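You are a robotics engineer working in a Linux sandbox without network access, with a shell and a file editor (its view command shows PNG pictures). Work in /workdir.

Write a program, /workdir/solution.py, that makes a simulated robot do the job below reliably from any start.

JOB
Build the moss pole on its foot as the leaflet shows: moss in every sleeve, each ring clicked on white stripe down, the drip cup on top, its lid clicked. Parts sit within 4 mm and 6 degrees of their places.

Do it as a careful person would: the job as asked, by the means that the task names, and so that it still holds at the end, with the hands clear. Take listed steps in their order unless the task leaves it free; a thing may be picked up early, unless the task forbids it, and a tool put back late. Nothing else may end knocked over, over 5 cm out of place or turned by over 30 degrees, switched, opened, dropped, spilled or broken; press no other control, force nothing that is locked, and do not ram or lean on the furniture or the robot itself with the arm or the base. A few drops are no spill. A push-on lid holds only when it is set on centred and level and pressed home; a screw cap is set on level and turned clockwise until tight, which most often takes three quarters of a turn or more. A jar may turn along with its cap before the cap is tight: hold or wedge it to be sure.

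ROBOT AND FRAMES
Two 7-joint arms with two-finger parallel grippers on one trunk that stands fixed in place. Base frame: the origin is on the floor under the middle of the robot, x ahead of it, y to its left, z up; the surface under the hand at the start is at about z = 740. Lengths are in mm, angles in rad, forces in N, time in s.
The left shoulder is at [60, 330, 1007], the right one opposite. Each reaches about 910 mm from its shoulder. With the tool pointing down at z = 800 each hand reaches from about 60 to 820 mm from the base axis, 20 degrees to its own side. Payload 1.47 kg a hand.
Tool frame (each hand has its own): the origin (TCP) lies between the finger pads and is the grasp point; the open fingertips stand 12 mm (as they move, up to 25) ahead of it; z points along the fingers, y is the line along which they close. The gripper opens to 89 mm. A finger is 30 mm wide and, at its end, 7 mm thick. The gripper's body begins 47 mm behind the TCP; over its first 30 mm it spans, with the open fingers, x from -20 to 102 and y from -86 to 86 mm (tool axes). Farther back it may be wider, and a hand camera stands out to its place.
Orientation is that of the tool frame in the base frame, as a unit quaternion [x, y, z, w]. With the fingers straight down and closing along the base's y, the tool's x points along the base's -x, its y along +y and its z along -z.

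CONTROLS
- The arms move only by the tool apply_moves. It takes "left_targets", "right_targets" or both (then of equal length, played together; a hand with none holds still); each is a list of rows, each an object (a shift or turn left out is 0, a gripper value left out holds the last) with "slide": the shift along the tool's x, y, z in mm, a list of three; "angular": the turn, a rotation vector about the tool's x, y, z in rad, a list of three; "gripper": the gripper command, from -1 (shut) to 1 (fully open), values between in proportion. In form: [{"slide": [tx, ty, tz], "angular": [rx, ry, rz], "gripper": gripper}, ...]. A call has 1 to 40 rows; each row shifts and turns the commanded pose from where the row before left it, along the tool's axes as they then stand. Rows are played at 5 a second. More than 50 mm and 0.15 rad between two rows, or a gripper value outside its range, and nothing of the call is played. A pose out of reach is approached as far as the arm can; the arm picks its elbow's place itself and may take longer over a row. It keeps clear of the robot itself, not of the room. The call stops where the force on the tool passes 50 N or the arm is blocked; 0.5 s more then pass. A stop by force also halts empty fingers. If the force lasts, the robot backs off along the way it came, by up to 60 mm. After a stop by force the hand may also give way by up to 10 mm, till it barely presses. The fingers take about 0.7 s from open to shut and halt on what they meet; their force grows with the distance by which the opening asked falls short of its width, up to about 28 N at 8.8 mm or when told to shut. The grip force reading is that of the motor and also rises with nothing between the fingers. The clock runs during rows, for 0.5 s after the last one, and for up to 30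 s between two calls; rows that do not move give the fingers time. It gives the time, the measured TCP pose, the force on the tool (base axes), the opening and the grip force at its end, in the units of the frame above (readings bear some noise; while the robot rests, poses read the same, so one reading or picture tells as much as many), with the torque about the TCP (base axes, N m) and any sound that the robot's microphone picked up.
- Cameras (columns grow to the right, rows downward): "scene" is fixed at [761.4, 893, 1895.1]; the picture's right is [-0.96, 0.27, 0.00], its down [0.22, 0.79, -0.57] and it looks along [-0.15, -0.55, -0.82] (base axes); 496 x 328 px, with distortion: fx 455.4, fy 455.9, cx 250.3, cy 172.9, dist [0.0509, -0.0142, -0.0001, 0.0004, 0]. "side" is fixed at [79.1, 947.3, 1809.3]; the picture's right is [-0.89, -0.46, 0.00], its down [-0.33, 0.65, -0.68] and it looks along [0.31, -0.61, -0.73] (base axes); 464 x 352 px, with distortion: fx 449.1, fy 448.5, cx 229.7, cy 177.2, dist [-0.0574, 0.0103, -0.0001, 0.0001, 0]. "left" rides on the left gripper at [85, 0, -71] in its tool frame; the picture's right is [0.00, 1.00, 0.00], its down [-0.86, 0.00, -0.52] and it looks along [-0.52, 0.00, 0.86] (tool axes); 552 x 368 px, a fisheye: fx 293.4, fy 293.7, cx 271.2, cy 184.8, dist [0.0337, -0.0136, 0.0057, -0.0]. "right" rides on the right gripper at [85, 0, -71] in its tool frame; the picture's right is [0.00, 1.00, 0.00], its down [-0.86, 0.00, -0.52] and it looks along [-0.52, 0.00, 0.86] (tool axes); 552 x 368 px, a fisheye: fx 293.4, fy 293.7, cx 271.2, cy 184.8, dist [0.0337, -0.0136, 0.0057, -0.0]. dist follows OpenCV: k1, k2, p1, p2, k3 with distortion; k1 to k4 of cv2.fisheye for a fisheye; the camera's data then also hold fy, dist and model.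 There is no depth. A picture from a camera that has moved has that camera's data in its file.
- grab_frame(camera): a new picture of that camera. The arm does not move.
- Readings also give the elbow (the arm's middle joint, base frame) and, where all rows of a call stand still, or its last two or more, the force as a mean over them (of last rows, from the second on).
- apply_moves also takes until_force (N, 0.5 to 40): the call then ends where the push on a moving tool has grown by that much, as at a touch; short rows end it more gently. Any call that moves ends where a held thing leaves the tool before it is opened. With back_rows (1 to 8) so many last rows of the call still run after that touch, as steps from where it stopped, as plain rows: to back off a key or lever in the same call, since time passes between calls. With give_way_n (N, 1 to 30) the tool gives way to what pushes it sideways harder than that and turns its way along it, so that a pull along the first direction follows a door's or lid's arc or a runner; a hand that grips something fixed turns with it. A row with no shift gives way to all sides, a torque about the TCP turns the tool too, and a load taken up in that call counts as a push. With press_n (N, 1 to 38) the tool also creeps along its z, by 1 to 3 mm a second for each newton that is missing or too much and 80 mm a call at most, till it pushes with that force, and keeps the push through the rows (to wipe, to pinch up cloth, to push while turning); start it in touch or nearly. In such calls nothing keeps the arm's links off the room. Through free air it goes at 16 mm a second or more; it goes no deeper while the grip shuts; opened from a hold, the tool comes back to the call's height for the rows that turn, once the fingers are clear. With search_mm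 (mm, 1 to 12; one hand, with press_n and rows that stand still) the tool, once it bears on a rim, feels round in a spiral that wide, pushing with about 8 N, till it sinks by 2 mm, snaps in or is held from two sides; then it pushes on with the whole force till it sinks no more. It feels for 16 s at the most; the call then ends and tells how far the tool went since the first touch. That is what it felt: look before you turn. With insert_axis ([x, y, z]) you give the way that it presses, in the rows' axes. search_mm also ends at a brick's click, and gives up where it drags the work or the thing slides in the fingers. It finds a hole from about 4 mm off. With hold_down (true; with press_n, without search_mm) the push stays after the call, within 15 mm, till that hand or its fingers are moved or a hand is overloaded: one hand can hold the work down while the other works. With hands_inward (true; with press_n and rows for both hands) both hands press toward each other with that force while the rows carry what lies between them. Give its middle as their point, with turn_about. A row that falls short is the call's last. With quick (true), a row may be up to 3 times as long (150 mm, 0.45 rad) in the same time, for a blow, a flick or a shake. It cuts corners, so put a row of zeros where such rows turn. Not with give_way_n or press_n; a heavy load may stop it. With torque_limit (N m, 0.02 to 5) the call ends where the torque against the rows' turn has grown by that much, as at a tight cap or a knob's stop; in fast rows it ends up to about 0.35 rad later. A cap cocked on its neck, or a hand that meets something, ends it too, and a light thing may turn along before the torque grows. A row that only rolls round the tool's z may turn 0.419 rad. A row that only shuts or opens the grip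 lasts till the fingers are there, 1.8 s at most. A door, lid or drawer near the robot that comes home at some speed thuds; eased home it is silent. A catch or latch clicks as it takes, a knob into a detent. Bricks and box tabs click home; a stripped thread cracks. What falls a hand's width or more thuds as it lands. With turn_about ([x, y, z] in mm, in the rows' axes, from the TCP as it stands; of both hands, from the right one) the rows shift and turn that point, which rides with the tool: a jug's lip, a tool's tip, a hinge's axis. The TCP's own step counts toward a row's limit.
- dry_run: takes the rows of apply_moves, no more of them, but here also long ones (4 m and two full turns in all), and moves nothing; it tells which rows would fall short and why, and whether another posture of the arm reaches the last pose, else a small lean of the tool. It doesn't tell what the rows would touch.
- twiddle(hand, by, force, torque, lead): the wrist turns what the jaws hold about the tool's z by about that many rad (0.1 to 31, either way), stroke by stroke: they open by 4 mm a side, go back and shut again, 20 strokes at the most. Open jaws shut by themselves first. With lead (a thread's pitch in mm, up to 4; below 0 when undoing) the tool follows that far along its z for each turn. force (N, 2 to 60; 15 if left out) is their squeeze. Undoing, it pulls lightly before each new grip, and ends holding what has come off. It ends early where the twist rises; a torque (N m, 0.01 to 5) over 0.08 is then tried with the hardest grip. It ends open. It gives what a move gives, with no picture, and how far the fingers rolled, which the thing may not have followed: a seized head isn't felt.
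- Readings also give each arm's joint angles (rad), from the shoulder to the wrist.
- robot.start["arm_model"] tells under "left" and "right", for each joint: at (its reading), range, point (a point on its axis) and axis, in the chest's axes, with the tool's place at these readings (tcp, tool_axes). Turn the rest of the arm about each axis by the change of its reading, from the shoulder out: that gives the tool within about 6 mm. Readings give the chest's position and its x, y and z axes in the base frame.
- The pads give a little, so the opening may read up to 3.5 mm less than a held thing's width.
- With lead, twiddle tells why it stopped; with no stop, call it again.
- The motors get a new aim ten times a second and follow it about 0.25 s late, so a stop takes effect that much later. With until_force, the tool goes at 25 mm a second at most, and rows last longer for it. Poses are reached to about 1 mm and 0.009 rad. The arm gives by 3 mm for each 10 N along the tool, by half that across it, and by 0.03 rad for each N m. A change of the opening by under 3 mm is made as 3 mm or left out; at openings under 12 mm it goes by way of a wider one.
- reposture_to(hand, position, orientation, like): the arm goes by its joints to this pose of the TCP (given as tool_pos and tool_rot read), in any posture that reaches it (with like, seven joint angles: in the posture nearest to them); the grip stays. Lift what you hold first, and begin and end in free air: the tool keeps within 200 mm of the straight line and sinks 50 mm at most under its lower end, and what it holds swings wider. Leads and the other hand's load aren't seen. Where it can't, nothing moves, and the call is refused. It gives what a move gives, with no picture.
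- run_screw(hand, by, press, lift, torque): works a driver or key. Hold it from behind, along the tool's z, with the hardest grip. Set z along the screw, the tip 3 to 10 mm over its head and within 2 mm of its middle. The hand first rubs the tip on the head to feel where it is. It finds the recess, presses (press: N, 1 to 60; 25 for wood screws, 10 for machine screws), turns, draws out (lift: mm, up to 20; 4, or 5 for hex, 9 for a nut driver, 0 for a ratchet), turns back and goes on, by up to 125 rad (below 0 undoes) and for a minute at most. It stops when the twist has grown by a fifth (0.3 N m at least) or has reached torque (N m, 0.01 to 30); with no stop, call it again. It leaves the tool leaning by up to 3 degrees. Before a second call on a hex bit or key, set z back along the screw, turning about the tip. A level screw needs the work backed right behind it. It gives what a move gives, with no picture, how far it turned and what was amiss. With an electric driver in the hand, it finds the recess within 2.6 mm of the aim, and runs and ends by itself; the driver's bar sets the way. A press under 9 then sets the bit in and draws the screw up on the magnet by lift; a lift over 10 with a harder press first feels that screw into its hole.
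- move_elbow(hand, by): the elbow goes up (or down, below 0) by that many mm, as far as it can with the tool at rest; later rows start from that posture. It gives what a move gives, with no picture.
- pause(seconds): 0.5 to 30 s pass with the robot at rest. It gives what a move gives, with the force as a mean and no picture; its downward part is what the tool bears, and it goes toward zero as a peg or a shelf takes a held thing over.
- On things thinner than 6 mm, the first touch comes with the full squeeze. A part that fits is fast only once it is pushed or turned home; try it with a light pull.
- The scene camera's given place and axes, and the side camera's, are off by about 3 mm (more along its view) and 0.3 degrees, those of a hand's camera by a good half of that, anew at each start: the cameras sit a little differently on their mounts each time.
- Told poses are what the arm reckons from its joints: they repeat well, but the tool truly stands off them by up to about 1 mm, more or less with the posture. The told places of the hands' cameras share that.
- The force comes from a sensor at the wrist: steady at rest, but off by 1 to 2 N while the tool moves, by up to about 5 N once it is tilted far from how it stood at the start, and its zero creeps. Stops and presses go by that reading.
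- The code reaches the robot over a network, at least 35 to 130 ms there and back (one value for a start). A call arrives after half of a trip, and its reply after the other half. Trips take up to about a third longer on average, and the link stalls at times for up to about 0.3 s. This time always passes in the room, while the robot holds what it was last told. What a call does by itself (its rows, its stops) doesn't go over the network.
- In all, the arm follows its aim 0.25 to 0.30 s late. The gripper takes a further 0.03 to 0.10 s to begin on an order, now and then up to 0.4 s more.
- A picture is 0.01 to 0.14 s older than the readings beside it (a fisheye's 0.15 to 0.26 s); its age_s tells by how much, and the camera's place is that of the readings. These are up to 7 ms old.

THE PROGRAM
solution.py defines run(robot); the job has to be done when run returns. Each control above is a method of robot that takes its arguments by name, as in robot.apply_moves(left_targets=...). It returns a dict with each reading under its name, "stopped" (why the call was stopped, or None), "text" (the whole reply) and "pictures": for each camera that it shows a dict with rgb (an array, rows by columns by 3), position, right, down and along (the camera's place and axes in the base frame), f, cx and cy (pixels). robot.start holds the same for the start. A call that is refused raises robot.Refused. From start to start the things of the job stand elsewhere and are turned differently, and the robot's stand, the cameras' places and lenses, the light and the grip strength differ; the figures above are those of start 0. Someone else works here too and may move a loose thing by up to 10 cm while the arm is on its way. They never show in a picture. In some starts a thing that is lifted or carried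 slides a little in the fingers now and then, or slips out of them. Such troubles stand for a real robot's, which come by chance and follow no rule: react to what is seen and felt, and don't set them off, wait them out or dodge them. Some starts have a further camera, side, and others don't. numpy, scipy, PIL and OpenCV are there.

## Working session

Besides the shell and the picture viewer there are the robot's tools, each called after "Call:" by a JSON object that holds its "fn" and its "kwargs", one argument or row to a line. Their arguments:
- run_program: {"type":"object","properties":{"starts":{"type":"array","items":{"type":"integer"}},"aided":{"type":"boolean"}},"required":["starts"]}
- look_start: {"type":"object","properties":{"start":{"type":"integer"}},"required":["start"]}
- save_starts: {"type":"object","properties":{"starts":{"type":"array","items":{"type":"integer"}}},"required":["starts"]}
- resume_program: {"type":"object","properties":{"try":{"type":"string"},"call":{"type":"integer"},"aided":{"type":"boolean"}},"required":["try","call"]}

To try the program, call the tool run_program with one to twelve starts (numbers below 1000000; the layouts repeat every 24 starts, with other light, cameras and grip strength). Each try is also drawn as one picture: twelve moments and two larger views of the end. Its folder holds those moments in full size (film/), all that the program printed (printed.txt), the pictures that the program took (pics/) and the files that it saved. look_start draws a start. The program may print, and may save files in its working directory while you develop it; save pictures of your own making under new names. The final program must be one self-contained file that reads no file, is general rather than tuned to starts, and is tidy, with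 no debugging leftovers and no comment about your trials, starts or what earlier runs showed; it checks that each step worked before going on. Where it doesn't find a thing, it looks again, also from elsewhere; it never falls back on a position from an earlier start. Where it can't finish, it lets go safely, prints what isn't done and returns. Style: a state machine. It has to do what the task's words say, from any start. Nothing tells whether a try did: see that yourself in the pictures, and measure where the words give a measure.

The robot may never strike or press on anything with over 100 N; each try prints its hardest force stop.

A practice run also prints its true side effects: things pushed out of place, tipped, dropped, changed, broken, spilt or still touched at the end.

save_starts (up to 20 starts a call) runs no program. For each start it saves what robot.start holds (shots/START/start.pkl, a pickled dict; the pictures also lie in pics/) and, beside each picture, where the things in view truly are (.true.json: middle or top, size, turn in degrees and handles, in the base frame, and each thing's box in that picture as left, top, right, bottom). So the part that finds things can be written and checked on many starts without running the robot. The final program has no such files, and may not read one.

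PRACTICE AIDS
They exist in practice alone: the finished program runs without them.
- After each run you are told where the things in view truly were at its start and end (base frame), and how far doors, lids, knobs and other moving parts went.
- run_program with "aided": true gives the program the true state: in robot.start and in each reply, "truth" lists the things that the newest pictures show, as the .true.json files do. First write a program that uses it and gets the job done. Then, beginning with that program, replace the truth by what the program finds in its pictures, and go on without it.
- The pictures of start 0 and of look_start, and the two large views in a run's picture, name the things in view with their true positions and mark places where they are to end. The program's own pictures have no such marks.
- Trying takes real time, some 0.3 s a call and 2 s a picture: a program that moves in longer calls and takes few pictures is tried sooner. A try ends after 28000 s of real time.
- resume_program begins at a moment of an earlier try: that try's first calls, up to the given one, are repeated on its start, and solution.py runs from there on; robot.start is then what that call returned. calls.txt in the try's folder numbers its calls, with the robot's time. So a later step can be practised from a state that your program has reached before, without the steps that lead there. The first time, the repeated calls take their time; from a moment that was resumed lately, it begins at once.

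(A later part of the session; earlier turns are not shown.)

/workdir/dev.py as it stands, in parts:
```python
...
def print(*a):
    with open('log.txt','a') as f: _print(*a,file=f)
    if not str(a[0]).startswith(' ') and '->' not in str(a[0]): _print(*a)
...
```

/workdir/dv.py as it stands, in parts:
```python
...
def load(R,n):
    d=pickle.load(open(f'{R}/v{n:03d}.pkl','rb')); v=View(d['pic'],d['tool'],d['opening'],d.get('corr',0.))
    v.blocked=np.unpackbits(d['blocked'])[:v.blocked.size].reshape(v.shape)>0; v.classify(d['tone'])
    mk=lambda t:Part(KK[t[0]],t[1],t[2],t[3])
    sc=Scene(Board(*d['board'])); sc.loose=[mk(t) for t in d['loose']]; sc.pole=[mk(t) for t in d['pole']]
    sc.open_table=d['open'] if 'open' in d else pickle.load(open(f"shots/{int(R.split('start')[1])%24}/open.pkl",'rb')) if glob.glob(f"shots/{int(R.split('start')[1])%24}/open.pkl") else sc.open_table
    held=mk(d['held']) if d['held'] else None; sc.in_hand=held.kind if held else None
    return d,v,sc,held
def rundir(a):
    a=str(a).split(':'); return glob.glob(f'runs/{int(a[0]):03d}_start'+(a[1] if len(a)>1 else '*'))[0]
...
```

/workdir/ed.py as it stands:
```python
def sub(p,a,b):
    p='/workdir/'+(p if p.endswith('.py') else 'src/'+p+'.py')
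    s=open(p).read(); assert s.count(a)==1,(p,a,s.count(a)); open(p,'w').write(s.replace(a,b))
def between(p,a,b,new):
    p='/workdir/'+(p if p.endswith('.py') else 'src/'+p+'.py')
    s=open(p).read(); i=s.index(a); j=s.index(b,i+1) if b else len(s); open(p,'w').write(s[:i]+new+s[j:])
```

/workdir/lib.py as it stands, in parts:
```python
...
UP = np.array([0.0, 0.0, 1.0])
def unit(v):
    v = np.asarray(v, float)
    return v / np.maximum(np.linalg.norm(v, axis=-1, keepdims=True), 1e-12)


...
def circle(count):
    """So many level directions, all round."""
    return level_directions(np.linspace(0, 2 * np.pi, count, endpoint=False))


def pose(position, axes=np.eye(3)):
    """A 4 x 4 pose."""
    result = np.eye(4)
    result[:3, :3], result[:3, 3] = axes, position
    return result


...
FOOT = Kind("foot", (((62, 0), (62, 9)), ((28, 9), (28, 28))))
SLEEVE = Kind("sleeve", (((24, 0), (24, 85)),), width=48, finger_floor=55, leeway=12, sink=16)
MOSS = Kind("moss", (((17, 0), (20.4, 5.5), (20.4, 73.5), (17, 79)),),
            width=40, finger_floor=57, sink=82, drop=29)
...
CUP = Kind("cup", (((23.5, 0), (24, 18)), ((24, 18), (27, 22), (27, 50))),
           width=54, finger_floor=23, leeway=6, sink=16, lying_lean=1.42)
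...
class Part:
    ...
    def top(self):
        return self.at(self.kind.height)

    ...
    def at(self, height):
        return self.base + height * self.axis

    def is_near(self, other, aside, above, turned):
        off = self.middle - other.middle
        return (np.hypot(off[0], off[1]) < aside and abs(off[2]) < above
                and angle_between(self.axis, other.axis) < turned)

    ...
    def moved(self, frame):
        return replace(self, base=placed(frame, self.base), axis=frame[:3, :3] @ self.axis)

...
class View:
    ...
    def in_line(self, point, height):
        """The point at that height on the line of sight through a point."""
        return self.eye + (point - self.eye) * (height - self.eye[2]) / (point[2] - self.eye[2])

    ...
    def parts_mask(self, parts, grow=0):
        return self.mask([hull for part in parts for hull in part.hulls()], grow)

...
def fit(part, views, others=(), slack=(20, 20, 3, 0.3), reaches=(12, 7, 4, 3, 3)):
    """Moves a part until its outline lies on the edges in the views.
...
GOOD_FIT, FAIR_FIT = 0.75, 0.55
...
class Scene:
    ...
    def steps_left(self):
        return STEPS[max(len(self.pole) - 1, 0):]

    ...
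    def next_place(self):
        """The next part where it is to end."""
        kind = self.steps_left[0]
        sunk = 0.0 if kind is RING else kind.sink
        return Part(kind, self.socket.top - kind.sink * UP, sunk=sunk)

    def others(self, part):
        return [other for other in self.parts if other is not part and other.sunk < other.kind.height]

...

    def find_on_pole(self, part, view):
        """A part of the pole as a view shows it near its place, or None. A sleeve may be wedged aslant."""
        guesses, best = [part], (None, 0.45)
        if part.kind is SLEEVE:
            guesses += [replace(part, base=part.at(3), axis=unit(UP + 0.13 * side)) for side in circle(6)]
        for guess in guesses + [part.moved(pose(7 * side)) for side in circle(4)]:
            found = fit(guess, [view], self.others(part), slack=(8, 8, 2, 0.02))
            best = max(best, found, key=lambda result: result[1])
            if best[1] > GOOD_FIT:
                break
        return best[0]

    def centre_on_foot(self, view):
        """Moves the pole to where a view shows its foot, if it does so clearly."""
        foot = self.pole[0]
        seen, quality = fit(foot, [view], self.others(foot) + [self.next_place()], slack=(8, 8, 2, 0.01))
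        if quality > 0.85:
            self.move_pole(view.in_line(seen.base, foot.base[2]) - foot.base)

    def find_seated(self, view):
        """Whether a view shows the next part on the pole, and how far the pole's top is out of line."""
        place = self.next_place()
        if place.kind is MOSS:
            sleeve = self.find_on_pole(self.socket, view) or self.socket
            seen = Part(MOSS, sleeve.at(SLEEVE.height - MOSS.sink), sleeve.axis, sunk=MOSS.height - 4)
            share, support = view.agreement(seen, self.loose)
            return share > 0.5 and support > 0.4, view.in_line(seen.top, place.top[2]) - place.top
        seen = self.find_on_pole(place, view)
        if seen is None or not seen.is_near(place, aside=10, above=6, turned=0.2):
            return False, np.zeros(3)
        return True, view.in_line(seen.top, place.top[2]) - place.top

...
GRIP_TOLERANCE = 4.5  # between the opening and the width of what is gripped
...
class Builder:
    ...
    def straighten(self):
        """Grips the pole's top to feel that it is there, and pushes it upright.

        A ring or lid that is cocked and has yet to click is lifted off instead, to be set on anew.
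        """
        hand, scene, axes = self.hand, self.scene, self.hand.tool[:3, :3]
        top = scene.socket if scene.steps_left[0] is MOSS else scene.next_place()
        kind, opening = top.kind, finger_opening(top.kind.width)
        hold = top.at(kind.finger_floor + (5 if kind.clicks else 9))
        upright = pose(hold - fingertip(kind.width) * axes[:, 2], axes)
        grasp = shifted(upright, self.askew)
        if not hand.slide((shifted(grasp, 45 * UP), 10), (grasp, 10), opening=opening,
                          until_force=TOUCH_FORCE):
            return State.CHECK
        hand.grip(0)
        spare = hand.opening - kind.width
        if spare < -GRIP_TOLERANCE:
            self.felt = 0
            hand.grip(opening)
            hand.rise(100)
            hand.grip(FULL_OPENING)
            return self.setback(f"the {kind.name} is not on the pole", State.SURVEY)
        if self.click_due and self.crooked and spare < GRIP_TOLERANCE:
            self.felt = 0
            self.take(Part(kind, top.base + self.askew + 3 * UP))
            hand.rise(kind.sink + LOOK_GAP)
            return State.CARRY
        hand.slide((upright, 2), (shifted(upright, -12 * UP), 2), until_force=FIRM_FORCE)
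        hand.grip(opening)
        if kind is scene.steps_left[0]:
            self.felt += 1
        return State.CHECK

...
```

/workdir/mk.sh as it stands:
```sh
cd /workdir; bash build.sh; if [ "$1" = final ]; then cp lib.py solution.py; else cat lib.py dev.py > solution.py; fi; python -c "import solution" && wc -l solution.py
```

View /workdir/v/b.png

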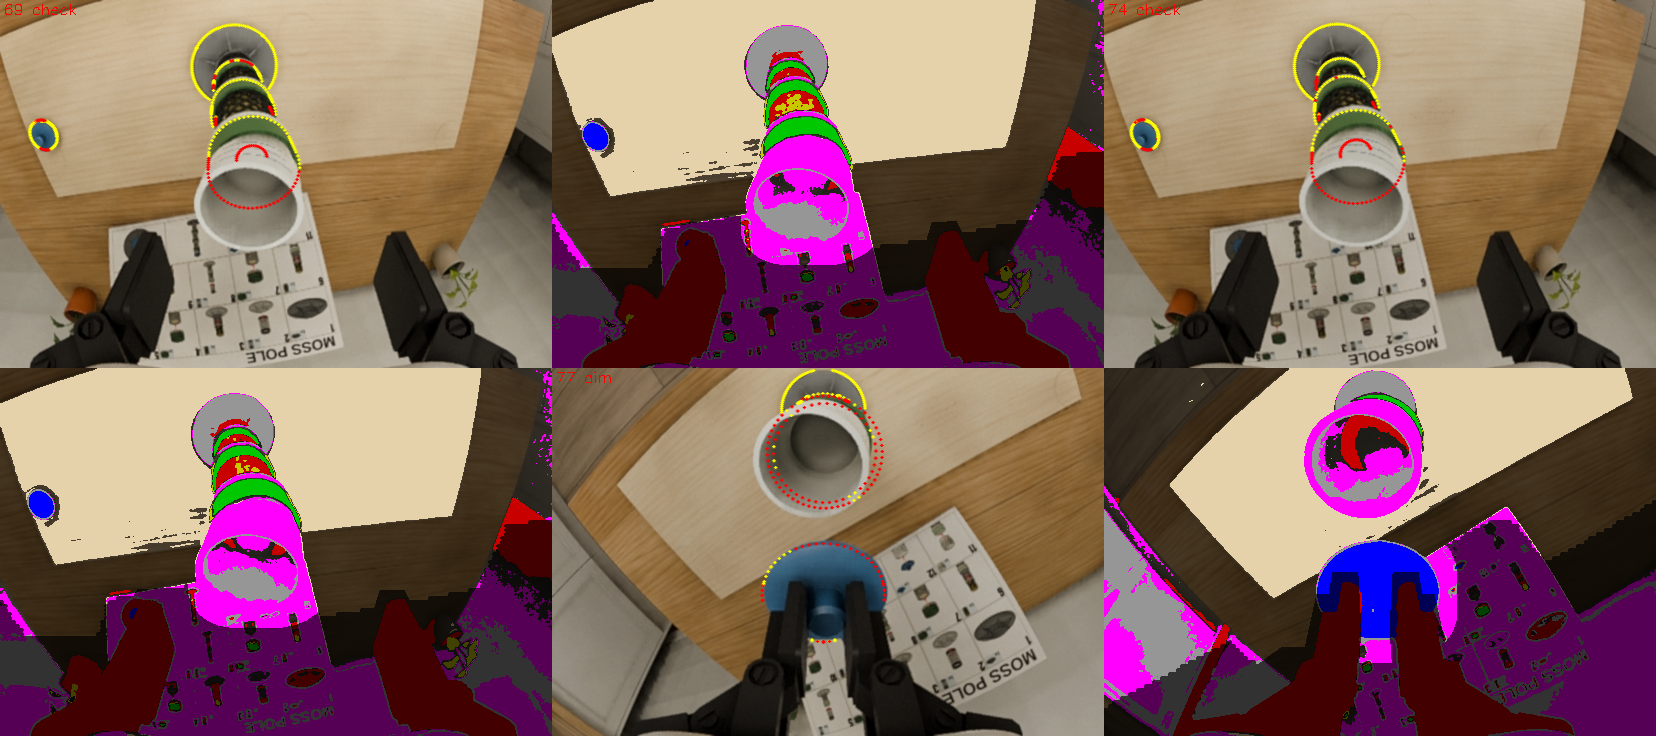

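View /workdir/v/a.png

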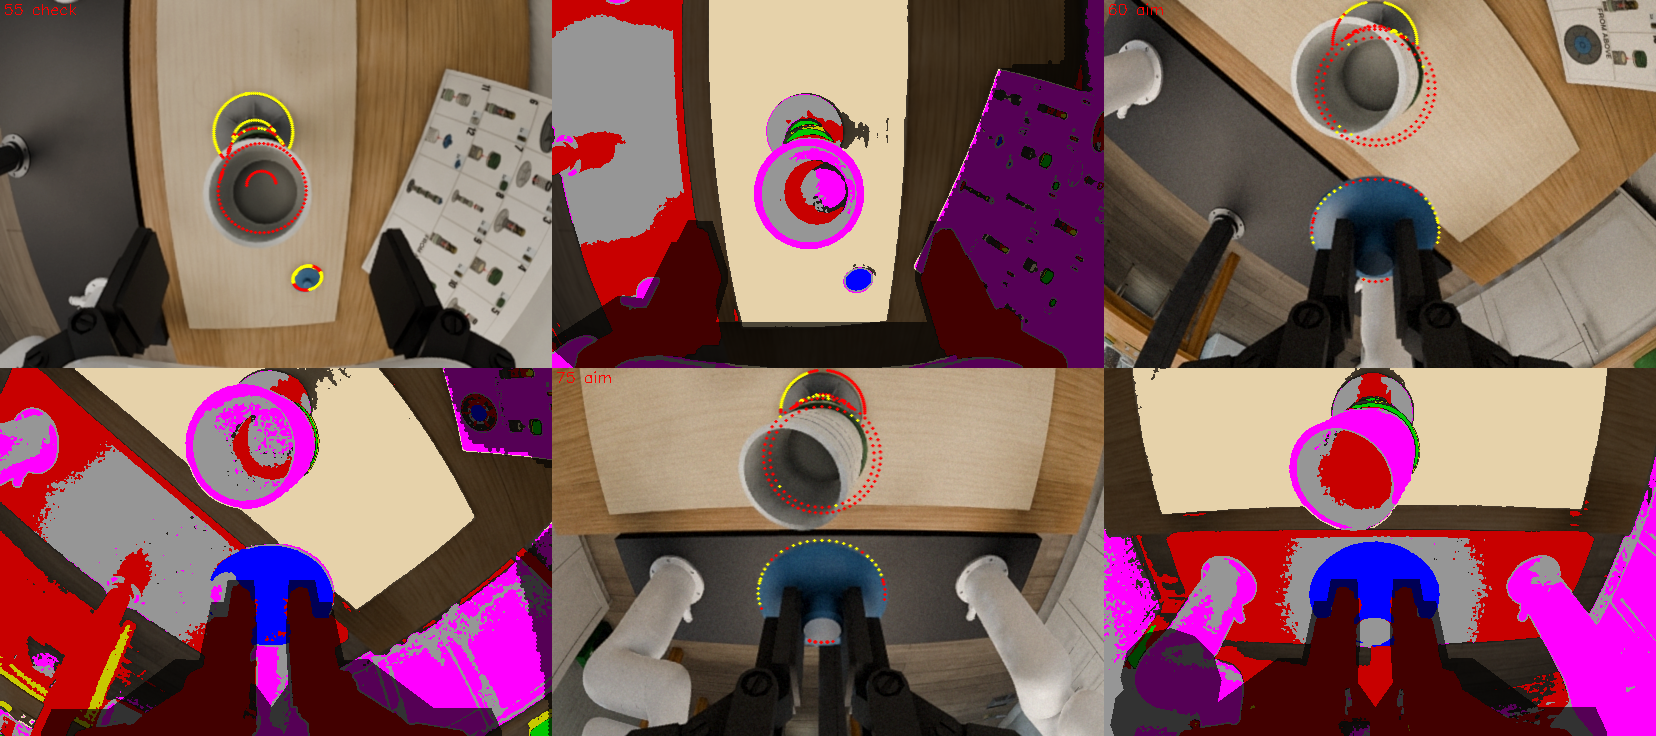

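```bash
cd /workdir && export OMP_NUM_THREADS=1 && cat > t_cup2.py <<'EOF'
from dv import *
def find(sc,part,view,tilts=(0.13,),n=6,sl=0.02):
    guesses, best = [part], (None, 0.45)
    for t in tilts: guesses += [replace(part, base=part.at(t*23), axis=unit(UP + t * side)) for side in circle(n)]
    for guess in guesses + [part.moved(pose(7 * side)) for side in circle(4)]:
        found = fit(guess, [view], sc.others(part), slack=(8, 8, 2, sl))
        best = max(best, found, key=lambda result: result[1])
        if best[1] > GOOD_FIT: break
    return best
for R,ns in (('38:5',(69,70,71,73,74,77)),('38:11',(54,55,57,60,70,75,80))):
    for n in ns:
        d,v,sc,held=load(rundir(R),n)
        place=sc.next_place() if sc.steps_left[0] is CUP else sc.socket
        t=[t for t in d['truth'] if t['name'].endswith('cup')]
        print(R,n,d['state'],[(x['centre'],x['tilt']) for x in t],np.round(place.middle,1))
        for k in (dict(tilts=()),dict(),dict(tilts=(.13,.26)),dict(tilts=(.2,),sl=.05)):
            p,q=find(sc,place,v,**k)
            print('    ',k,None if p is None else (np.round(p.middle,1),round(np.degrees(p.lean),1),np.round(v.in_line(p.top,place.top[2])-place.top,1)),round(q,2))
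EOF
python t_cup2.py
```

```text
38:5 69 check [([497.0, -176.0, 1055.0], 11)] [ 500.8 -172.  1050. ]
     {'tilts': ()} (array([ 503.7, -176.3, 1051.1]), np.float64(0.3), array([ 3.8, -4.3,  0. ])) 0.5
     {} (array([ 499.1, -175.3, 1055.4]), np.float64(9.0), array([ 0.9, -6.6,  0. ])) 0.81
     {'tilts': (0.13, 0.26)} (array([ 499.1, -175.3, 1055.4]), np.float64(9.0), array([ 0.9, -6.6,  0. ])) 0.81
     {'tilts': (0.2,), 'sl': 0.05} (array([ 499.1, -175. , 1055.6]), np.float64(10.6), array([ 0.8, -6.9,  0. ])) 0.83
38:5 70 check [([497.0, -175.0, 1055.0], 10)] [ 499.8 -171.2 1050. ]
     {'tilts': ()} (array([ 504.2, -175.9, 1050.7]), np.float64(0.3), array([ 5. , -4.8,  0. ])) 0.47
     {} (array([ 499.9, -175. , 1055.1]), np.float64(8.7), array([ 2.5, -7. ,  0. ])) 0.77
     {'tilts': (0.13, 0.26)} (array([ 499.9, -175. , 1055.1]), np.float64(8.7), array([ 2.5, -7. ,  0. ])) 0.77
     {'tilts': (0.2,), 'sl': 0.05} (array([ 499.4, -174.4, 1055.7]), np.float64(10.5), array([ 2.5, -7.3,  0. ])) 0.82
38:5 71 check [([497.0, -175.0, 1055.0], 10)] [ 500.2 -171.3 1050. ]
     {'tilts': ()} (array([ 504. , -176. , 1050.8]), np.float64(0.3), array([ 4.5, -4.8,  0. ])) 0.48
     {} (array([ 499.8, -175. , 1055. ]), np.float64(8.5), array([ 2. , -6.9,  0. ])) 0.77
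     {'tilts': (0.13, 0.26)} (array([ 499.8, -175. , 1055. ]), np.float64(8.5), array([ 2. , -6.9,  0. ])) 0.77
     {'tilts': (0.2,), 'sl': 0.05} (array([ 499.1, -174.4, 1055.7]), np.float64(10.5), array([ 2.2, -7.3,  0. ])) 0.84
38:5 73 check [([498.0, -175.0, 1055.0], 10)] [ 499.7 -171.1 1050. ]
     {'tilts': ()} (array([ 503.4, -176.2, 1050.2]), np.float64(0.4), array([ 3.8, -5.3,  0. ])) 0.56
     {} (array([ 500.5, -174.9, 1054.3]), np.float64(8.1), array([ 1.9, -6.8,  0. ])) 0.81
     {'tilts': (0.13, 0.26)} (array([ 500.5, -174.9, 1054.3]), np.float64(8.1), array([ 1.9, -6.8,  0. ])) 0.81
     {'tilts': (0.2,), 'sl': 0.05} (array([ 499.5, -174.2, 1055.4]), np.float64(10.3), array([ 2.2, -7.2,  0. ])) 0.89
38:5 74 check [([498.0, -175.0, 1055.0], 10)] [ 499.8 -171.4 1050. ]
     {'tilts': ()} (array([ 504.4, -175.2, 1050.7]), np.float64(0.4), array([ 5.2, -4. ,  0. ])) 0.48
     {} (array([ 500.3, -174.4, 1054.8]), np.float64(8.2), array([ 2.7, -5.8,  0. ])) 0.66
     {'tilts': (0.13, 0.26)} (array([ 500.3, -174.4, 1054.8]), np.float64(8.2), array([ 2.7, -5.8,  0. ])) 0.66
     {'tilts': (0.2,), 'sl': 0.05} (array([ 499.7, -173.8, 1055.3]), np.float64(10.4), array([ 3.6, -6.5,  0. ])) 0.81
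38:5 77 aim [([498.0, -175.0, 1055.0], 10)] [ 499.8 -171.  1050. ]
     {'tilts': ()} (array([ 499.7, -178.6, 1052. ]), np.float64(0.2), array([ 0.3, -7.9,  0. ])) 0.56
     {} (array([ 500.8, -175.7, 1054.5]), np.float64(7.8), array([ 0.5, -8.5,  0. ])) 0.78
     {'tilts': (0.13, 0.26)} (array([ 500.8, -175.7, 1054.5]), np.float64(7.8), array([ 0.5, -8.5,  0. ])) 0.78
     {'tilts': (0.2,), 'sl': 0.05} (array([ 499.9, -174.9, 1055.4]), np.float64(9.8), array([ 0.8, -9. ,  0. ])) 0.96
38:11 54 check [([376.0, 25.0, 1057.0], 22)] [ 376.5   18.3 1050. ]
     {'tilts': ()} (array([ 373.1,   29. , 1052.3]), np.float64(0.2), array([-3.3, 10.1,  0. ])) 0.63
     {} (array([ 371.8,   28.7, 1055.7]), np.float64(7.5), array([-3. , 11.9,  0. ])) 0.97
     {'tilts': (0.13, 0.26)} (array([ 371.8,   28.7, 1055.7]), np.float64(7.5), array([-3. , 11.9,  0. ])) 0.97
     {'tilts': (0.2,), 'sl': 0.05} (array([ 371.5,   27.5, 1055.8]), np.float64(11.0), array([-2.9, 12.1,  0. ])) 0.98
38:11 55 check [([376.0, 24.0, 1056.0], 20)] [ 376.5   17.8 1050. ]
     {'tilts': ()} (array([ 372.5,   26.7, 1052.4]), np.float64(0.2), array([-3.9,  8. ,  0. ])) 0.59
     {} (array([ 371. ,   27.3, 1055.9]), np.float64(7.7), array([-3.7, 10.5,  0. ])) 0.88
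     {'tilts': (0.13, 0.26)} (array([ 371. ,   27.3, 1055.9]), np.float64(7.7), array([-3.7, 10.5,  0. ])) 0.88
     {'tilts': (0.2,), 'sl': 0.05} (array([ 374.5,   26.7, 1056.5]), np.float64(11.8), array([-4.6, 11. ,  0. ])) 0.99
38:11 57 check [([375.0, 25.0, 1056.0], 20)] [ 376.4   18.3 1050. ]
     {'tilts': ()} (array([ 372.1,   27.9, 1051.7]), np.float64(0.0), array([-4.3,  9. ,  0. ])) 0.62
     {} (array([ 370.7,   28.2, 1055.9]), np.float64(7.6), array([-4.1, 11.2,  0. ])) 0.97
     {'tilts': (0.13, 0.26)} (array([ 370.7,   28.2, 1055.9]), np.float64(7.6), array([-4.1, 11.2,  0. ])) 0.97
     {'tilts': (0.2,), 'sl': 0.05} (array([ 373.7,   26.7, 1055.9]), np.float64(12.0), array([-4.7, 11.5,  0. ])) 0.98
38:11 60 aim [([375.0, 25.0, 1056.0], 20)] [ 376.3   18.3 1050. ]
     {'tilts': ()} None 0.45
     {} (array([ 373. ,   27.7, 1053.3]), np.float64(7.6), array([-5.6, 12.1,  0. ])) 0.51
     {'tilts': (0.13, 0.26)} (array([ 374.1,   25.9, 1055. ]), np.float64(15.4), array([-6. , 13.2,  0. ])) 0.78
     {'tilts': (0.2,), 'sl': 0.05} (array([ 374.1,   25. , 1055.6]), np.float64(17.9), array([-5.9, 13.6,  0. ])) 0.92
38:11 70 aim [([375.0, 25.0, 1056.0], 20)] [ 379.1   18.1 1050. ]
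     {'tilts': ()} None 0.45
     {} (array([ 374.6,   28.1, 1053.9]), np.float64(7.7), array([-6.5, 14. ,  0. ])) 0.51
     {'tilts': (0.13, 0.26)} (array([ 375.4,   26.7, 1055.6]), np.float64(15.1), array([-7.3, 15.9,  0. ])) 0.71
     {'tilts': (0.2,), 'sl': 0.05} (array([ 375.2,   26.7, 1055.3]), np.float64(16.4), array([-7.1, 16.5,  0. ])) 0.76
38:11 75 aim [([375.0, 25.0, 1056.0], 20)] [ 379.2   18.3 1050. ]
     {'tilts': ()} None 0.45
     {} None 0.45
     {'tilts': (0.13, 0.26)} (array([ 373.6,   26.7, 1054.5]), np.float64(15.3), array([-9.8, 14.7,  0. ])) 0.72
     {'tilts': (0.2,), 'sl': 0.05} (array([ 373.5,   26.3, 1054.7]), np.float64(16.0), array([-9.6, 14.8,  0. ])) 0.76
38:11 80 aim [([375.0, 25.0, 1056.0], 20)] [ 379.    18.1 1050. ]
     {'tilts': ()} (array([ 372.2,   29.5, 1052.9]), np.float64(0.3), array([-6.9, 11.2,  0. ])) 0.78
     {} (array([ 373.7,   27.4, 1053.8]), np.float64(7.6), array([-7.1, 11.8,  0. ])) 0.86
     {'tilts': (0.13, 0.26)} (array([ 373.7,   27.4, 1053.8]), np.float64(7.6), array([-7.1, 11.8,  0. ])) 0.86
     {'tilts': (0.2,), 'sl': 0.05} (array([ 374.3,   25.6, 1054.8]), np.float64(13.5), array([-7.3, 12.3,  0. ])) 0.93
```

```bash
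cd /workdir && export OMP_NUM_THREADS=1 && ls runs | sed 's/_.*//' | sort | uniq -c | tail -14 | tr '\n' ' ' && cat > t_cup3.py <<'EOF'
from dv import *
def find(sc,part,view,tilts=(0.13,),n=6,sl=0.02):
    guesses, best = [(part,.02)], (None, 0.45)
    for t in tilts: guesses += [(replace(part, base=part.at(t*23), axis=unit(UP + t * side)),sl) for side in circle(n)]
    for guess,s in guesses + [(part.moved(pose(7 * side)),.02) for side in circle(4)]:
        found = fit(guess, [view], sc.others(part), slack=(8, 8, 2, s))
        best = max(best, found, key=lambda result: result[1])
        if best[1] > GOOD_FIT: break
    return best
rows=[]
for R in sorted(glob.glob('runs/0[23]*')):
    if int(R[5:8])<26: continue
    fs=sorted(glob.glob(R+'/v*.pkl'))[-9:]
    for f in fs:
        d=pickle.load(open(f,'rb'))
        if not ((d['state']=='check' and len(d['pole'])==10) or (d['state']=='aim' and len(d['pole'])==11)): continue
        d,v,sc,held=load(R,int(f[-7:-4]))
        if held: v.blocked|=v.parts_mask([held.moved(d['tool'])],grow=3)
        place=sc.next_place() if sc.steps_left[0] is CUP else sc.socket
        t=[t for t in d['truth'] or [] if t['name'].endswith('cup')]
        if not t or t[0]['tilt']>3: continue
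        a=find(sc,place,v,tilts=()); b=find(sc,place,v,tilts=(.2,),sl=.05)
        f_=lambda p:np.round(v.in_line(p.top,place.top[2])-place.top,1)[:2] if p is not None else None
        rows.append(a[1])
        if a[1]<GOOD_FIT or abs(a[1]-b[1])>1e-6: print(f,d['state'],round(a[1],2),f_(a[0]),round(b[1],2),f_(b[0]),b[0] and round(np.degrees(b[0].lean)))
print(len(rows),np.percentile(rows,[0,5,25,50]))
EOF
python t_cup3.py
```

```text
      8 020       8 021       9 022       2 028       3 029       2 030       6 031       3 032       3 033       6 034      12 035       2 036       4 037       3 038 runs/031_start46/v047.pkl aim 0.45 None 0.45 None None
runs/031_start46/v052.pkl aim 0.5 [-0.3  1.6] 0.5 [-0.3  1.6] 0
79 [0.45       0.79429735 0.93303552 0.97452999]
```

```bash
cd /workdir && export OMP_NUM_THREADS=1 && cat > t_cup4.py <<'EOF'
from dv import *
def find(sc,part,view,t=0.13,n=6,sl=0.02):
    guesses, best = [(part,.02)], (None, 0.45)
    if t: guesses += [(replace(part, base=part.at(t*23), axis=unit(UP + t * side)),sl) for side in circle(n)]
    for guess,s in guesses + [(part.moved(pose(7 * side)),.02) for side in circle(4)]:
        found = fit(guess, [view], sc.others(part), slack=(8, 8, 2, s))
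        best = max(best, found, key=lambda result: result[1])
        if best[1] > GOOD_FIT: break
    return best
import collections
cnt=collections.Counter()
for R in sorted(glob.glob('runs/0[23]*')):
    if int(R[5:8])<28: continue
    for f in sorted(glob.glob(R+'/v*.pkl')):
        d=pickle.load(open(f,'rb'))
        if d['state'] not in('check','aim') or not d['truth']: continue
        d,v,sc,held=load(R,int(f[-7:-4]))
        if held: v.blocked|=v.parts_mask([held.moved(d['tool'])],grow=3)
        place=sc.next_place() if d['state']=='check' and sc.steps_left[0] is not MOSS else sc.socket
        if place.kind is FOOT: continue
        t=[t for t in d['truth'] if t['name'].endswith(place.kind.name) and np.linalg.norm(t['centre']-place.middle)<18]
        if not t: continue
        t=t[0]; cnt[place.kind.name]+=1
        a=find(sc,place,v,t=0.13 if place.kind is SLEEVE else 0)
        if a[1]>GOOD_FIT and a[0].lean<.05 and t['tilt']<4: continue
        b=find(sc,place,v,t=.17,sl=.05)
        f_=lambda p:(np.round(v.in_line(p.top,place.top[2])-place.top,1)[:2].tolist(),round(np.degrees(p.lean))) if p is not None else None
        if t['tilt']>=4 or f_(a[0])!=f_(b[0]): print(f[5:-4],d['state'],place.kind.name,'true',t['tilt'],np.round(t['centre']-place.middle)[:3].tolist(),'| old',round(a[1],2),f_(a[0]),'| new',round(b[1],2),f_(b[0]))
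print(cnt)
EOF
timeout 570 python t_cup4.py
```

```text
028_start42/v011 aim sleeve true 0 [2.0, 0.0, -0.0] | old 0.77 ([1.1, 2.9], 7) | new 0.78 ([1.0, 2.8], 8)
028_start42/v015 aim sleeve true 0 [0.0, -2.0, -0.0] | old 0.82 ([-2.0, -0.2], 7) | new 0.7 ([-1.3, -0.3], 1)
029_start16/v008 check sleeve true 9 [1.0, -6.0, 4.0] | old 0.64 ([-3.1, -10.7], 8) | new 0.79 ([-3.1, -11.1], 9)
029_start16/v009 check sleeve true 9 [1.0, -6.0, 4.0] | old 0.74 ([-0.5, -11.4], 9) | new 0.8 ([-2.2, -11.7], 10)
029_start16/v031 aim sleeve true 0 [1.0, -0.0, -0.0] | old 0.8 ([-0.2, 1.1], 7) | new 0.81 ([-0.2, 1.3], 8)
029_start42/v008 check sleeve true 11 [9.0, 0.0, 4.0] | old 0.81 ([9.8, -0.7], 8) | new 0.83 ([10.9, -0.5], 11)
029_start42/v009 check sleeve true 10 [8.0, 1.0, 4.0] | old 0.83 ([9.8, 2.0], 7) | new 0.85 ([10.3, 2.2], 9)
029_start42/v013 aim sleeve true 0 [2.0, 0.0, -0.0] | old 0.71 ([1.8, 2.8], 7) | new 0.69 ([2.2, 2.0], 1)
029_start42/v017 aim sleeve true 0 [-0.0, -2.0, -0.0] | old 0.85 ([-2.7, -2.1], 7) | new 0.7 ([-1.9, -2.2], 1)
029_start42/v022 check sleeve true 8 [-3.0, 1.0, 4.0] | old 0.87 ([-11.0, 1.8], 8) | new 0.88 ([-11.4, 2.0], 10)
029_start5/v008 check sleeve true 8 [-8.0, 5.0, 2.0] | old 0.82 ([-10.4, 6.8], 6) | new 0.88 ([-10.9, 6.7], 7)
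029_start5/v009 check sleeve true 8 [-8.0, 5.0, 2.0] | old 0.85 ([-9.9, 6.9], 7) | new 0.92 ([-10.4, 6.8], 8)
029_start5/v036 check sleeve true 9 [-6.0, -2.0, 4.0] | old 0.81 ([-9.0, -6.9], 9) | new 0.79 ([-10.5, -5.5], 10)
029_start5/v037 check sleeve true 9 [-6.0, -2.0, 4.0] | old 0.84 ([-8.2, -7.8], 9) | new 0.88 ([-9.7, -6.6], 11)
029_start5/v051 aim sleeve true 9 [-4.0, -5.0, 4.0] | old 0.79 ([-5.0, -10.1], 7) | new 0.79 ([-5.2, -10.3], 9)
029_start5/v052 aim sleeve true 10 [-1.0, 4.0, 4.0] | old 0.77 ([-1.9, -1.1], 8) | new 0.63 ([-1.6, -0.7], 1)
029_start5/v056 aim sleeve true 0 [6.0, 9.0, -0.0] | old 0.96 ([7.4, 8.8], 7) | new 0.93 ([7.6, 8.8], 10)
030_start16/v008 check sleeve true 9 [1.0, -6.0, 4.0] | old 0.64 ([-3.0, -10.9], 8) | new 0.77 ([-3.1, -11.2], 10)
030_start5/v050 check lid true 8 [-1.0, 1.0, 4.0] | old 0.87 ([2.9, -9.3], 0) | new 0.87 ([2.9, -9.3], 0)
031_start38/v015 aim sleeve true 0 [-0.0, -4.0, -0.0] | old 0.67 ([-0.5, -7.7], 7) | new 0.69 ([-0.7, -7.8], 9)
032_start49/v015 aim sleeve true 0 [-1.0, 1.0, -0.0] | old 0.74 ([1.9, 2.5], 7) | new 0.68 ([1.4, 1.7], 1)
032_start5/v011 aim sleeve true 0 [-3.0, 0.0, -0.0] | old 0.77 ([-1.9, -0.4], 7) | new 0.79 ([-2.1, -0.5], 8)
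032_start5/v016 aim sleeve true 0 [-0.0, 1.0, -0.0] | old 0.65 ([2.2, -2.3], 7) | new 0.62 ([1.6, -1.1], 1)
033_start50/v021 aim sleeve true 0 [-2.0, 1.0, -0.0] | old 0.82 ([-4.0, -0.9], 7) | new 0.7 ([-3.2, -1.0], 1)
033_start50/v069 check lid true 10 [-1.0, 0.0, 4.0] | old 0.81 ([-5.3, -3.1], 0) | new 0.81 ([-5.3, -3.1], 0)
033_start51/v016 check ring true 17 [-1.0, -7.0, 4.0] | old 0.5 ([2.3, -8.8], 0) | new 0.88 ([1.6, -12.0], 12)
033_start51/v030 check ring true 16 [3.0, 5.0, 4.0] | old 0.52 ([3.6, 7.3], 0) | new 0.99 ([5.1, 11.7], 13)
033_start51/v045 check ring true 17 [-0.0, -7.0, 4.0] | old 0.56 ([-3.3, -8.2], 0) | new 0.84 ([-5.4, -12.2], 12)
033_start51/v058 check lid true 10 [-1.0, -2.0, 4.0] | old 0.72 ([-8.5, 4.4], 0) | new 0.84 ([-1.5, 3.3], 10)
033_start52/v012 check sleeve true 0 [-0.0, -1.0, -0.0] | old 0.7 ([1.0, 1.9], 7) | new 0.7 ([0.1, 0.1], 0)
033_start52/v057 check lid true 9 [-1.0, 0.0, 4.0] | old 0.85 ([-7.5, -0.9], 0) | new 0.85 ([-7.5, -0.9], 0)
034_start50/v011 aim sleeve true 0 [1.0, 1.0, -0.0] | old 0.77 ([-0.6, 0.2], 7) | new 0.75 ([-0.0, 0.5], 7)
034_start50/v015 aim sleeve true 0 [2.0, 1.0, -0.0] | old 0.73 ([1.3, -1.7], 7) | new 0.66 ([0.8, -0.7], 1)
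034_start53/v011 aim sleeve true 0 [1.0, -1.0, -0.0] | old 0.71 ([1.2, 0.8], 7) | new 0.68 ([1.6, -0.0], 1)
034_start54/v011 aim sleeve true 0 [0.0, -1.0, -0.0] | old 0.81 ([-0.4, -0.6], 7) | new 0.75 ([0.0, -1.4], 1)
034_start56/v011 aim sleeve true 0 [0.0, -0.0, -0.0] | old 0.84 ([-0.2, 0.4], 7) | new 0.7 ([0.2, -0.4], 1)
034_start57/v015 aim sleeve true 0 [-0.0, -1.0, -0.0] | old 0.77 ([-2.3, -0.7], 7) | new 0.69 ([-1.4, -0.4], 1)
035_start59/v057 check sleeve true 9 [-1.0, 0.0, -2.0] | old 0.54 ([6.1, 1.4], 1) | new 0.54 ([6.1, 1.4], 1)
035_start59/v068 aim sleeve true 0 [1.0, 4.0, -6.0] | old 0.65 ([3.2, 4.6], 7) | new 0.63 ([3.3, 5.1], 9)
035_start61/v019 check sleeve true 8 [-1.0, -4.0, 2.0] | old 0.71 ([0.5, -9.4], 7) | new 0.71 ([0.2, -9.6], 8)
035_start61/v022 aim sleeve true 8 [-1.0, -4.0, 2.0] | old 0.97 ([-0.9, -9.6], 0) | new 0.97 ([-0.9, -9.6], 0)
035_start64/v015 aim sleeve true 0 [0.0, -1.0, -0.0] | old 0.64 ([0.2, -0.7], 7) | new 0.63 ([-0.2, 0.6], 1)
035_start65/v015 aim sleeve true 0 [-0.0, 1.0, -0.0] | old 0.58 ([-1.7, 1.6], 7) | new 0.5 ([-0.8, 1.5], 0)
035_start67/v011 aim sleeve true 0 [0.0, 2.0, -0.0] | old 0.8 ([0.6, -0.7], 7) | new 0.76 ([1.0, -1.5], 1)
035_start68/v015 aim sleeve true 0 [-2.0, -2.0, -0.0] | old 0.79 ([-3.9, 0.4], 7) | new 0.79 ([-3.8, 0.4], 6)
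037_start14/v008 check sleeve true 0 [-0.0, 2.0, -0.0] | old 0.71 ([1.1, 1.4], 7) | new 0.72 ([1.2, 1.6], 8)
037_start14/v013 check sleeve true 0 [-0.0, 2.0, -0.0] | old 0.67 ([0.7, 1.0], 7) | new 0.64 ([-0.1, -0.2], 0)
037_start20/v015 aim sleeve true 0 [-0.0, -1.0, -0.0] | old 0.65 ([-1.8, -1.1], 7) | new 0.56 ([-0.9, -1.0], 0)
037_start3/v025 check sleeve true 12 [-3.0, 9.0, 4.0] | old 0.85 ([-3.9, 13.2], 0) | new 0.85 ([-3.9, 13.2], 0)
037_start3/v026 check sleeve true 12 [-4.0, 9.0, 4.0] | old 0.96 ([-6.2, 14.7], 7) | new 0.97 ([-5.8, 14.8], 7)
037_start3/v040 aim sleeve true 12 [-3.0, 6.0, 4.0] | old 0.86 ([-6.1, 17.6], 8) | new 0.93 ([-6.4, 18.3], 11)
037_start3/v041 aim sleeve true 12 [3.0, -11.0, 4.0] | old 0.77 ([-2.6, -1.4], 7) | new 0.57 ([-2.0, -2.1], 0)
037_start8/v012 aim sleeve true 0 [-1.0, 1.0, -0.0] | old 0.82 ([-0.0, 0.6], 7) | new 0.74 ([0.3, -0.2], 1)
037_start8/v026 check sleeve true 10 [0.0, 7.0, 4.0] | old 0.61 ([-1.8, 14.1], 7) | new 0.61 ([-1.5, 14.9], 8)
037_start8/v027 check sleeve true 10 [1.0, 6.0, 4.0] | old 0.61 ([-0.6, 13.3], 7) | new 0.61 ([-0.3, 13.9], 8)
037_start8/v028 check sleeve true 10 [1.0, 7.0, 4.0] | old 0.61 ([-0.7, 14.1], 7) | new 0.6 ([-0.4, 14.9], 8)
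037_start8/v029 check sleeve true 10 [1.0, 7.0, 4.0] | old 0.59 ([-0.8, 14.0], 7) | new 0.62 ([-0.6, 14.7], 8)
037_start8/v030 check sleeve true 10 [1.0, 7.0, 4.0] | old 0.62 ([-0.8, 13.9], 8) | new 0.6 ([-0.5, 14.5], 9)
037_start8/v033 aim sleeve true 12 [3.0, 6.0, 4.0] | old 0.51 ([8.4, -1.2], 7) | new 0.58 ([2.7, 14.9], 11)
038_start11/v033 check ring true 16 [8.0, 0.0, 4.0] | old 0.5 ([3.9, 0.3], 0) | new 0.99 ([5.8, 0.9], 12)
038_start11/v053 check cup true 22 [-2.0, 7.0, 7.0] | old 0.61 ([-4.1, 9.4], 0) | new 0.99 ([-4.5, 12.0], 11)
038_start11/v054 check cup true 22 [-0.0, 7.0, 7.0] | old 0.63 ([-3.3, 10.1], 0) | new 0.98 ([-3.0, 12.1], 10)
038_start11/v055 check cup true 20 [-0.0, 6.0, 6.0] | old 0.59 ([-3.9, 8.0], 0) | new 0.96 ([-4.5, 11.0], 10)
038_start11/v056 check cup true 20 [-1.0, 7.0, 6.0] | old 0.59 ([-4.1, 8.2], 0) | new 0.97 ([-4.6, 11.1], 10)
038_start11/v057 check cup true 20 [-1.0, 7.0, 6.0] | old 0.62 ([-4.3, 9.0], 0) | new 0.98 ([-4.1, 11.4], 9)
038_start11/v060 aim cup true 20 [-1.0, 7.0, 6.0] | old 0.45 None | new 0.75 ([-5.8, 13.2], 15)
038_start11/v070 aim cup true 20 [-4.0, 7.0, 6.0] | old 0.45 None | new 0.67 ([-6.9, 15.6], 13)
038_start11/v075 aim cup true 20 [-4.0, 7.0, 6.0] | old 0.45 None | new 0.62 ([-9.1, 14.1], 13)
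038_start11/v080 aim cup true 20 [-4.0, 7.0, 6.0] | old 0.78 ([-6.9, 11.2], 0) | new 0.91 ([-7.2, 12.2], 11)
038_start17/v011 aim sleeve true 0 [3.0, -2.0, -0.0] | old 0.81 ([-0.7, -0.7], 7) | new 0.8 ([-0.6, -0.1], 6)
038_start17/v042 check ring true 19 [11.0, 4.0, 4.0] | old 0.52 ([3.6, 2.1], 0) | new 0.89 ([8.9, 2.8], 11)
038_start17/v053 check lid true 13 [5.0, -1.0, 6.0] | old 0.56 ([2.7, 6.9], 0) | new 0.88 ([-3.6, 4.8], 11)
038_start5/v011 aim sleeve true 0 [-3.0, 2.0, -0.0] | old 0.73 ([-1.4, -0.3], 7) | new 0.77 ([-1.6, -0.3], 8)
038_start5/v064 check ring true 13 [6.0, -1.0, 4.0] | old 0.51 ([1.4, -1.5], 0) | new 0.96 ([3.2, -2.8], 11)
038_start5/v069 check cup true 11 [-4.0, -4.0, 5.0] | old 0.5 ([3.8, -4.3], 0) | new 0.82 ([0.8, -6.9], 11)
038_start5/v070 check cup true 10 [-3.0, -4.0, 5.0] | old 0.47 ([5.0, -4.8], 0) | new 0.82 ([2.5, -7.3], 10)
038_start5/v071 check cup true 10 [-3.0, -4.0, 5.0] | old 0.48 ([4.5, -4.8], 0) | new 0.84 ([2.2, -7.3], 10)
038_start5/v072 check cup true 10 [-2.0, -4.0, 5.0] | old 0.45 None | new 0.79 ([3.1, -6.6], 10)
038_start5/v073 check cup true 10 [-2.0, -4.0, 5.0] | old 0.56 ([3.8, -5.3], 0) | new 0.89 ([2.3, -7.2], 10)
038_start5/v074 check cup true 10 [-2.0, -4.0, 5.0] | old 0.48 ([5.2, -4.0], 0) | new 0.81 ([3.6, -6.5], 10)
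038_start5/v077 aim cup true 10 [-2.0, -4.0, 5.0] | old 0.56 ([0.3, -7.9], 0) | new 0.96 ([0.8, -9.0], 10)
038_start5/v078 check lid true 16 [-2.0, 5.0, 6.0] | old 0.7 ([9.7, -3.2], 0) | new 0.88 ([10.5, 2.6], 10)
038_start5/v079 check lid true 16 [-2.0, -2.0, 6.0] | old 0.77 ([6.3, -8.5], 0) | new 0.77 ([6.3, -8.5], 0)
Counter({'sleeve': 568, 'ring': 296, 'cup': 99, 'lid': 48})
```

```bash
cd /workdir && cat > e_tmp.py <<'EOF'
from ed import *
between('d_scene','    def find_on_pole(self, part, view):','    def centre_on_foot(self, view):','''    def find_on_pole(self, part, view):
        """A part of the pole as a view shows it near its place, upright or cocked; or None."""
        cocked = [replace(part, base=part.at(4), axis=unit(UP + 0.17 * side)) for side in circle(6)]
        best = None, 0.45
        for guess in [part] + cocked + [part.moved(pose(7 * side)) for side in circle(4)]:
            found = fit(guess, [view], self.others(part), slack=(8, 8, 2, 0.05 if guess in cocked else 0.02))
            best = max(best, found, key=lambda result: result[1])
            if best[1] > GOOD_FIT:
                break
        return best[0]

''')
sub('d_scene','seen.is_near(place, aside=10, above=6, turned=0.2)','seen.is_near(place, aside=14, above=9, turned=0.4)')
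sub('g_build','''        A ring or lid that is cocked and has yet to click is lifted off instead, to be set on anew.
''','''        A cocked part that has yet to click, or that a push has not righted, is lifted off instead.
''')
sub('g_build','''        if self.click_due and self.crooked and spare < GRIP_TOLERANCE:
''','''        stubborn = self.click_due if kind.clicks else self.repairs > 1
        if newest and stubborn and self.crooked and spare < GRIP_TOLERANCE:
''')
sub('g_build','''        top = scene.socket if scene.steps_left[0] is MOSS else scene.next_place()
''','''        newest = scene.steps_left[0] is not MOSS
        top = scene.next_place() if newest else scene.socket
''')
sub('g_build','''        if kind is scene.steps_left[0]:
            self.felt += 1
''','''        self.felt += newest
''')
EOF
python e_tmp.py && bash mk.sh && cat dev6.py >> solution.py && python -c "import solution"; grep -n "def straighten" -A36 lib.py
```

```text
2010 solution.py
1844:    def straighten(self):
1845-        """Grips the pole's top to feel that it is there, and pushes it upright.
1846-
1847-        A cocked part that has yet to click, or that a push has not righted, is lifted off instead.
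1848-        """
1849-        hand, scene, axes = self.hand, self.scene, self.hand.tool[:3, :3]
1850-        newest = scene.steps_left[0] is not MOSS
1851-        top = scene.next_place() if newest else scene.socket
1852-        kind, opening = top.kind, finger_opening(top.kind.width)
1853-        hold = top.at(kind.finger_floor + (5 if kind.clicks else 9))
1854-        upright = pose(hold - fingertip(kind.width) * axes[:, 2], axes)
1855-        grasp = shifted(upright, self.askew)
1856-        if not hand.slide((shifted(grasp, 45 * UP), 10), (grasp, 10), opening=opening,
1857-                          until_force=TOUCH_FORCE):
1858-            return State.CHECK
1859-        hand.grip(0)
1860-        spare = hand.opening - kind.width
1861-        if spare < -GRIP_TOLERANCE:
1862-            self.felt = 0
1863-            hand.grip(opening)
1864-            hand.rise(100)
1865-            hand.grip(FULL_OPENING)
1866-            return self.setback(f"the {kind.name} is not on the pole", State.SURVEY)
1867-        stubborn = self.click_due if kind.clicks else self.repairs > 1
1868-        if newest and stubborn and self.crooked and spare < GRIP_TOLERANCE:
1869-            self.felt = 0
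1870-            self.take(Part(kind, top.base + self.askew + 3 * UP))
1871-            hand.rise(kind.sink + LOOK_GAP)
1872-            return State.CARRY
1873-        hand.slide((upright, 2), (shifted(upright, -12 * UP), 2), until_force=FIRM_FORCE)
1874-        hand.grip(opening)
1875-        self.felt += newest
1876-        return State.CHECK
1877-
1878-    def press(self):
1879-        """Pushes a ring home on its shelf, or the lid on its knob, with the shut fingers."""
1880-        hand, place = self.hand, self.scene.next_place()
```

Call:
{"fn": "run_program", "kwargs": {
  "starts": [5,11,22],
  "aided": true
}}

```text
start 5: the program ran to its end; ended at 464 s after 285 calls; force stops 0; side effects: none; picture: runs/039_start5/film.png
truly, at the start (base frame, mm): cast pole foot middle [498.0, -172.0, 763.0], turned 101.0 degrees; black mesh sleeve middle [429.0, -55.0, 791.0], turned 180.0 degrees; pressed moss core middle [640.0, 247.0, 788.0], turned 63.0 degrees; black mesh sleeve middle [656.0, -14.0, 791.0], turned -52.0 degrees; pressed moss core middle [567.0, 92.0, 788.0], turned 63.0 degrees; black mesh sleeve middle [520.0, 193.0, 791.0], turned 119.0 degrees; pressed moss core middle [404.0, 169.0, 788.0], turned -2.0 degrees; white drip cup middle [629.0, -258.0, 774.0], turned -130.0 degrees; green joining ring middle [363.0, -167.0, 763.0], turned -64.0 degrees; green joining ring middle [574.0, -348.0, 763.0], turned -107.0 degrees; green joining ring middle [397.0, -539.0, 763.0], turned 122.0 degrees; blue drip lid middle [571.0, -515.0, 762.0], turned -57.0 degrees; moss pole kit board middle [527.0, -135.0, 744.0], turned -87.0 degrees
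truly, at the end (base frame, mm): cast pole foot middle [498.0, -172.0, 763.0], turned 101.0 degrees; black mesh sleeve middle [499.0, -172.0, 803.0], turned 152.0 degrees; pressed moss core middle [500.0, -172.0, 979.0], turned -11.0 degrees; black mesh sleeve middle [500.0, -172.0, 891.0], turned -66.0 degrees; pressed moss core middle [500.0, -172.0, 803.0], turned 17.0 degrees; black mesh sleeve middle [499.0, -172.0, 979.0], turned 29.0 degrees; pressed moss core middle [500.0, -172.0, 891.0], turned -16.0 degrees; white drip cup middle [499.0, -173.0, 1050.0], turned -48.0 degrees; green joining ring middle [499.0, -172.0, 850.0], turned -1.0 degrees; green joining ring middle [500.0, -172.0, 938.0], turned -140.0 degrees; green joining ring middle [500.0, -172.0, 1026.0], turned 153.0 degrees; blue drip lid middle [499.0, -173.0, 1082.0], turned -14.0 degrees
Step 5: the moss is not where it was seen.
Step 9: the part or the pole has shifted.
The moss pole is built.

start 11: the program ran to its end; ended at 486 s after 295 calls; force stops 0; side effects: none; picture: runs/039_start11/film.png
truly, at the start (base frame, mm): cast pole foot middle [377.0, 20.0, 763.0], turned 59.0 degrees; black mesh sleeve middle [271.0, 414.0, 791.0], turned -88.0 degrees; pressed moss core middle [490.0, 322.0, 788.0], turned 103.0 degrees; black mesh sleeve middle [383.0, 444.0, 791.0], turned -107.0 degrees; pressed moss core middle [236.0, 129.0, 788.0], turned 54.0 degrees; black mesh sleeve middle [411.0, 373.0, 791.0], turned -176.0 degrees; pressed moss core middle [254.0, 263.0, 788.0], turned 115.0 degrees; white drip cup middle [233.0, -119.0, 774.0], turned -117.0 degrees; green joining ring middle [222.0, 6.0, 763.0], turned -61.0 degrees; green joining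 ring middle [489.0, -171.0, 763.0], turned -15.0 degrees; green joining ring middle [266.0, -374.0, 763.0], turned -2.0 degrees; blue drip lid middle [475.0, -260.0, 762.0], turned -123.0 degrees; moss pole kit board middle [386.0, 29.0, 744.0], turned -89.0 degrees; moss pole leaflet middle [751.0, -83.0, 873.0], turned -109.0 degrees
truly, at the end (base frame, mm): cast pole foot middle [377.0, 20.0, 763.0], turned 59.0 degrees; black mesh sleeve middle [378.0, 19.0, 979.0], turned -28.0 degrees; pressed moss core middle [378.0, 19.0, 891.0], turned 64.0 degrees; black mesh sleeve middle [378.0, 19.0, 891.0], turned 141.0 degrees; pressed moss core middle [379.0, 19.0, 803.0], turned 55.0 degrees; black mesh sleeve middle [378.0, 20.0, 803.0], turned 95.0 degrees; pressed moss core middle [379.0, 18.0, 979.0], turned 36.0 degrees; white drip cup middle [378.0, 18.0, 1050.0], turned -117.0 degrees; green joining ring middle [378.0, 19.0, 939.0], turned -1.0 degrees; green joining ring middle [378.0, 20.0, 851.0], turned -1.0 degrees; green joining ring middle [378.0, 19.0, 1027.0], turned -5.0 degrees; blue drip lid middle [378.0, 18.0, 1082.0], turned -50.0 degrees
Step 6: the part or the pole has shifted.
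The moss pole is built.

start 22: the program ran to its end; ended at 440 s after 285 calls; force stops 0; side effects: none; picture: runs/039_start22/film.png
truly, at the start (base frame, mm): cast pole foot middle [488.0, 59.0, 763.0], turned 24.0 degrees; black mesh sleeve middle [616.0, 319.0, 791.0], turned -73.0 degrees; pressed moss core middle [333.0, -30.0, 788.0], turned -152.0 degrees; black mesh sleeve middle [617.0, 405.0, 791.0], turned -53.0 degrees; pressed moss core middle [363.0, 96.0, 788.0], turned -50.0 degrees; black mesh sleeve middle [495.0, 423.0, 791.0], turned -128.0 degrees; pressed moss core middle [352.0, 404.0, 788.0], turned 169.0 degrees; white drip cup middle [611.0, -87.0, 774.0], turned 52.0 degrees; green joining ring middle [359.0, -158.0, 763.0], turned -3.0 degrees; green joining ring middle [320.0, -337.0, 762.0], turned 67.0 degrees; green joining ring middle [417.0, -259.0, 763.0], turned 12.0 degrees; blue drip lid middle [551.0, -284.0, 762.0], turned -156.0 degrees; moss pole kit board middle [487.0, 49.0, 744.0], turned -90.0 degrees
truly, at the end (base frame, mm): cast pole foot middle [488.0, 59.0, 763.0], turned 24.0 degrees; black mesh sleeve middle [488.0, 59.0, 803.0], turned -105.0 degrees; pressed moss core middle [489.0, 60.0, 891.0], turned -163.0 degrees; black mesh sleeve middle [489.0, 60.0, 891.0], turned -83.0 degrees; pressed moss core middle [487.0, 60.0, 803.0], turned -59.0 degrees; black mesh sleeve middle [489.0, 59.0, 979.0], turned -158.0 degrees; pressed moss core middle [488.0, 59.0, 979.0], turned 78.0 degrees; white drip cup middle [488.0, 60.0, 1050.0], turned 95.0 degrees; green joining ring middle [488.0, 59.0, 851.0], turned 29.0 degrees; green joining ring middle [489.0, 59.0, 1027.0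], turned 138.0 degrees; green joining ring middle [489.0, 60.0, 939.0], turned 79.0 degrees; blue drip lid middle [488.0, 60.0, 1082.0], turned 170.0 degrees
The moss pole is built.
```

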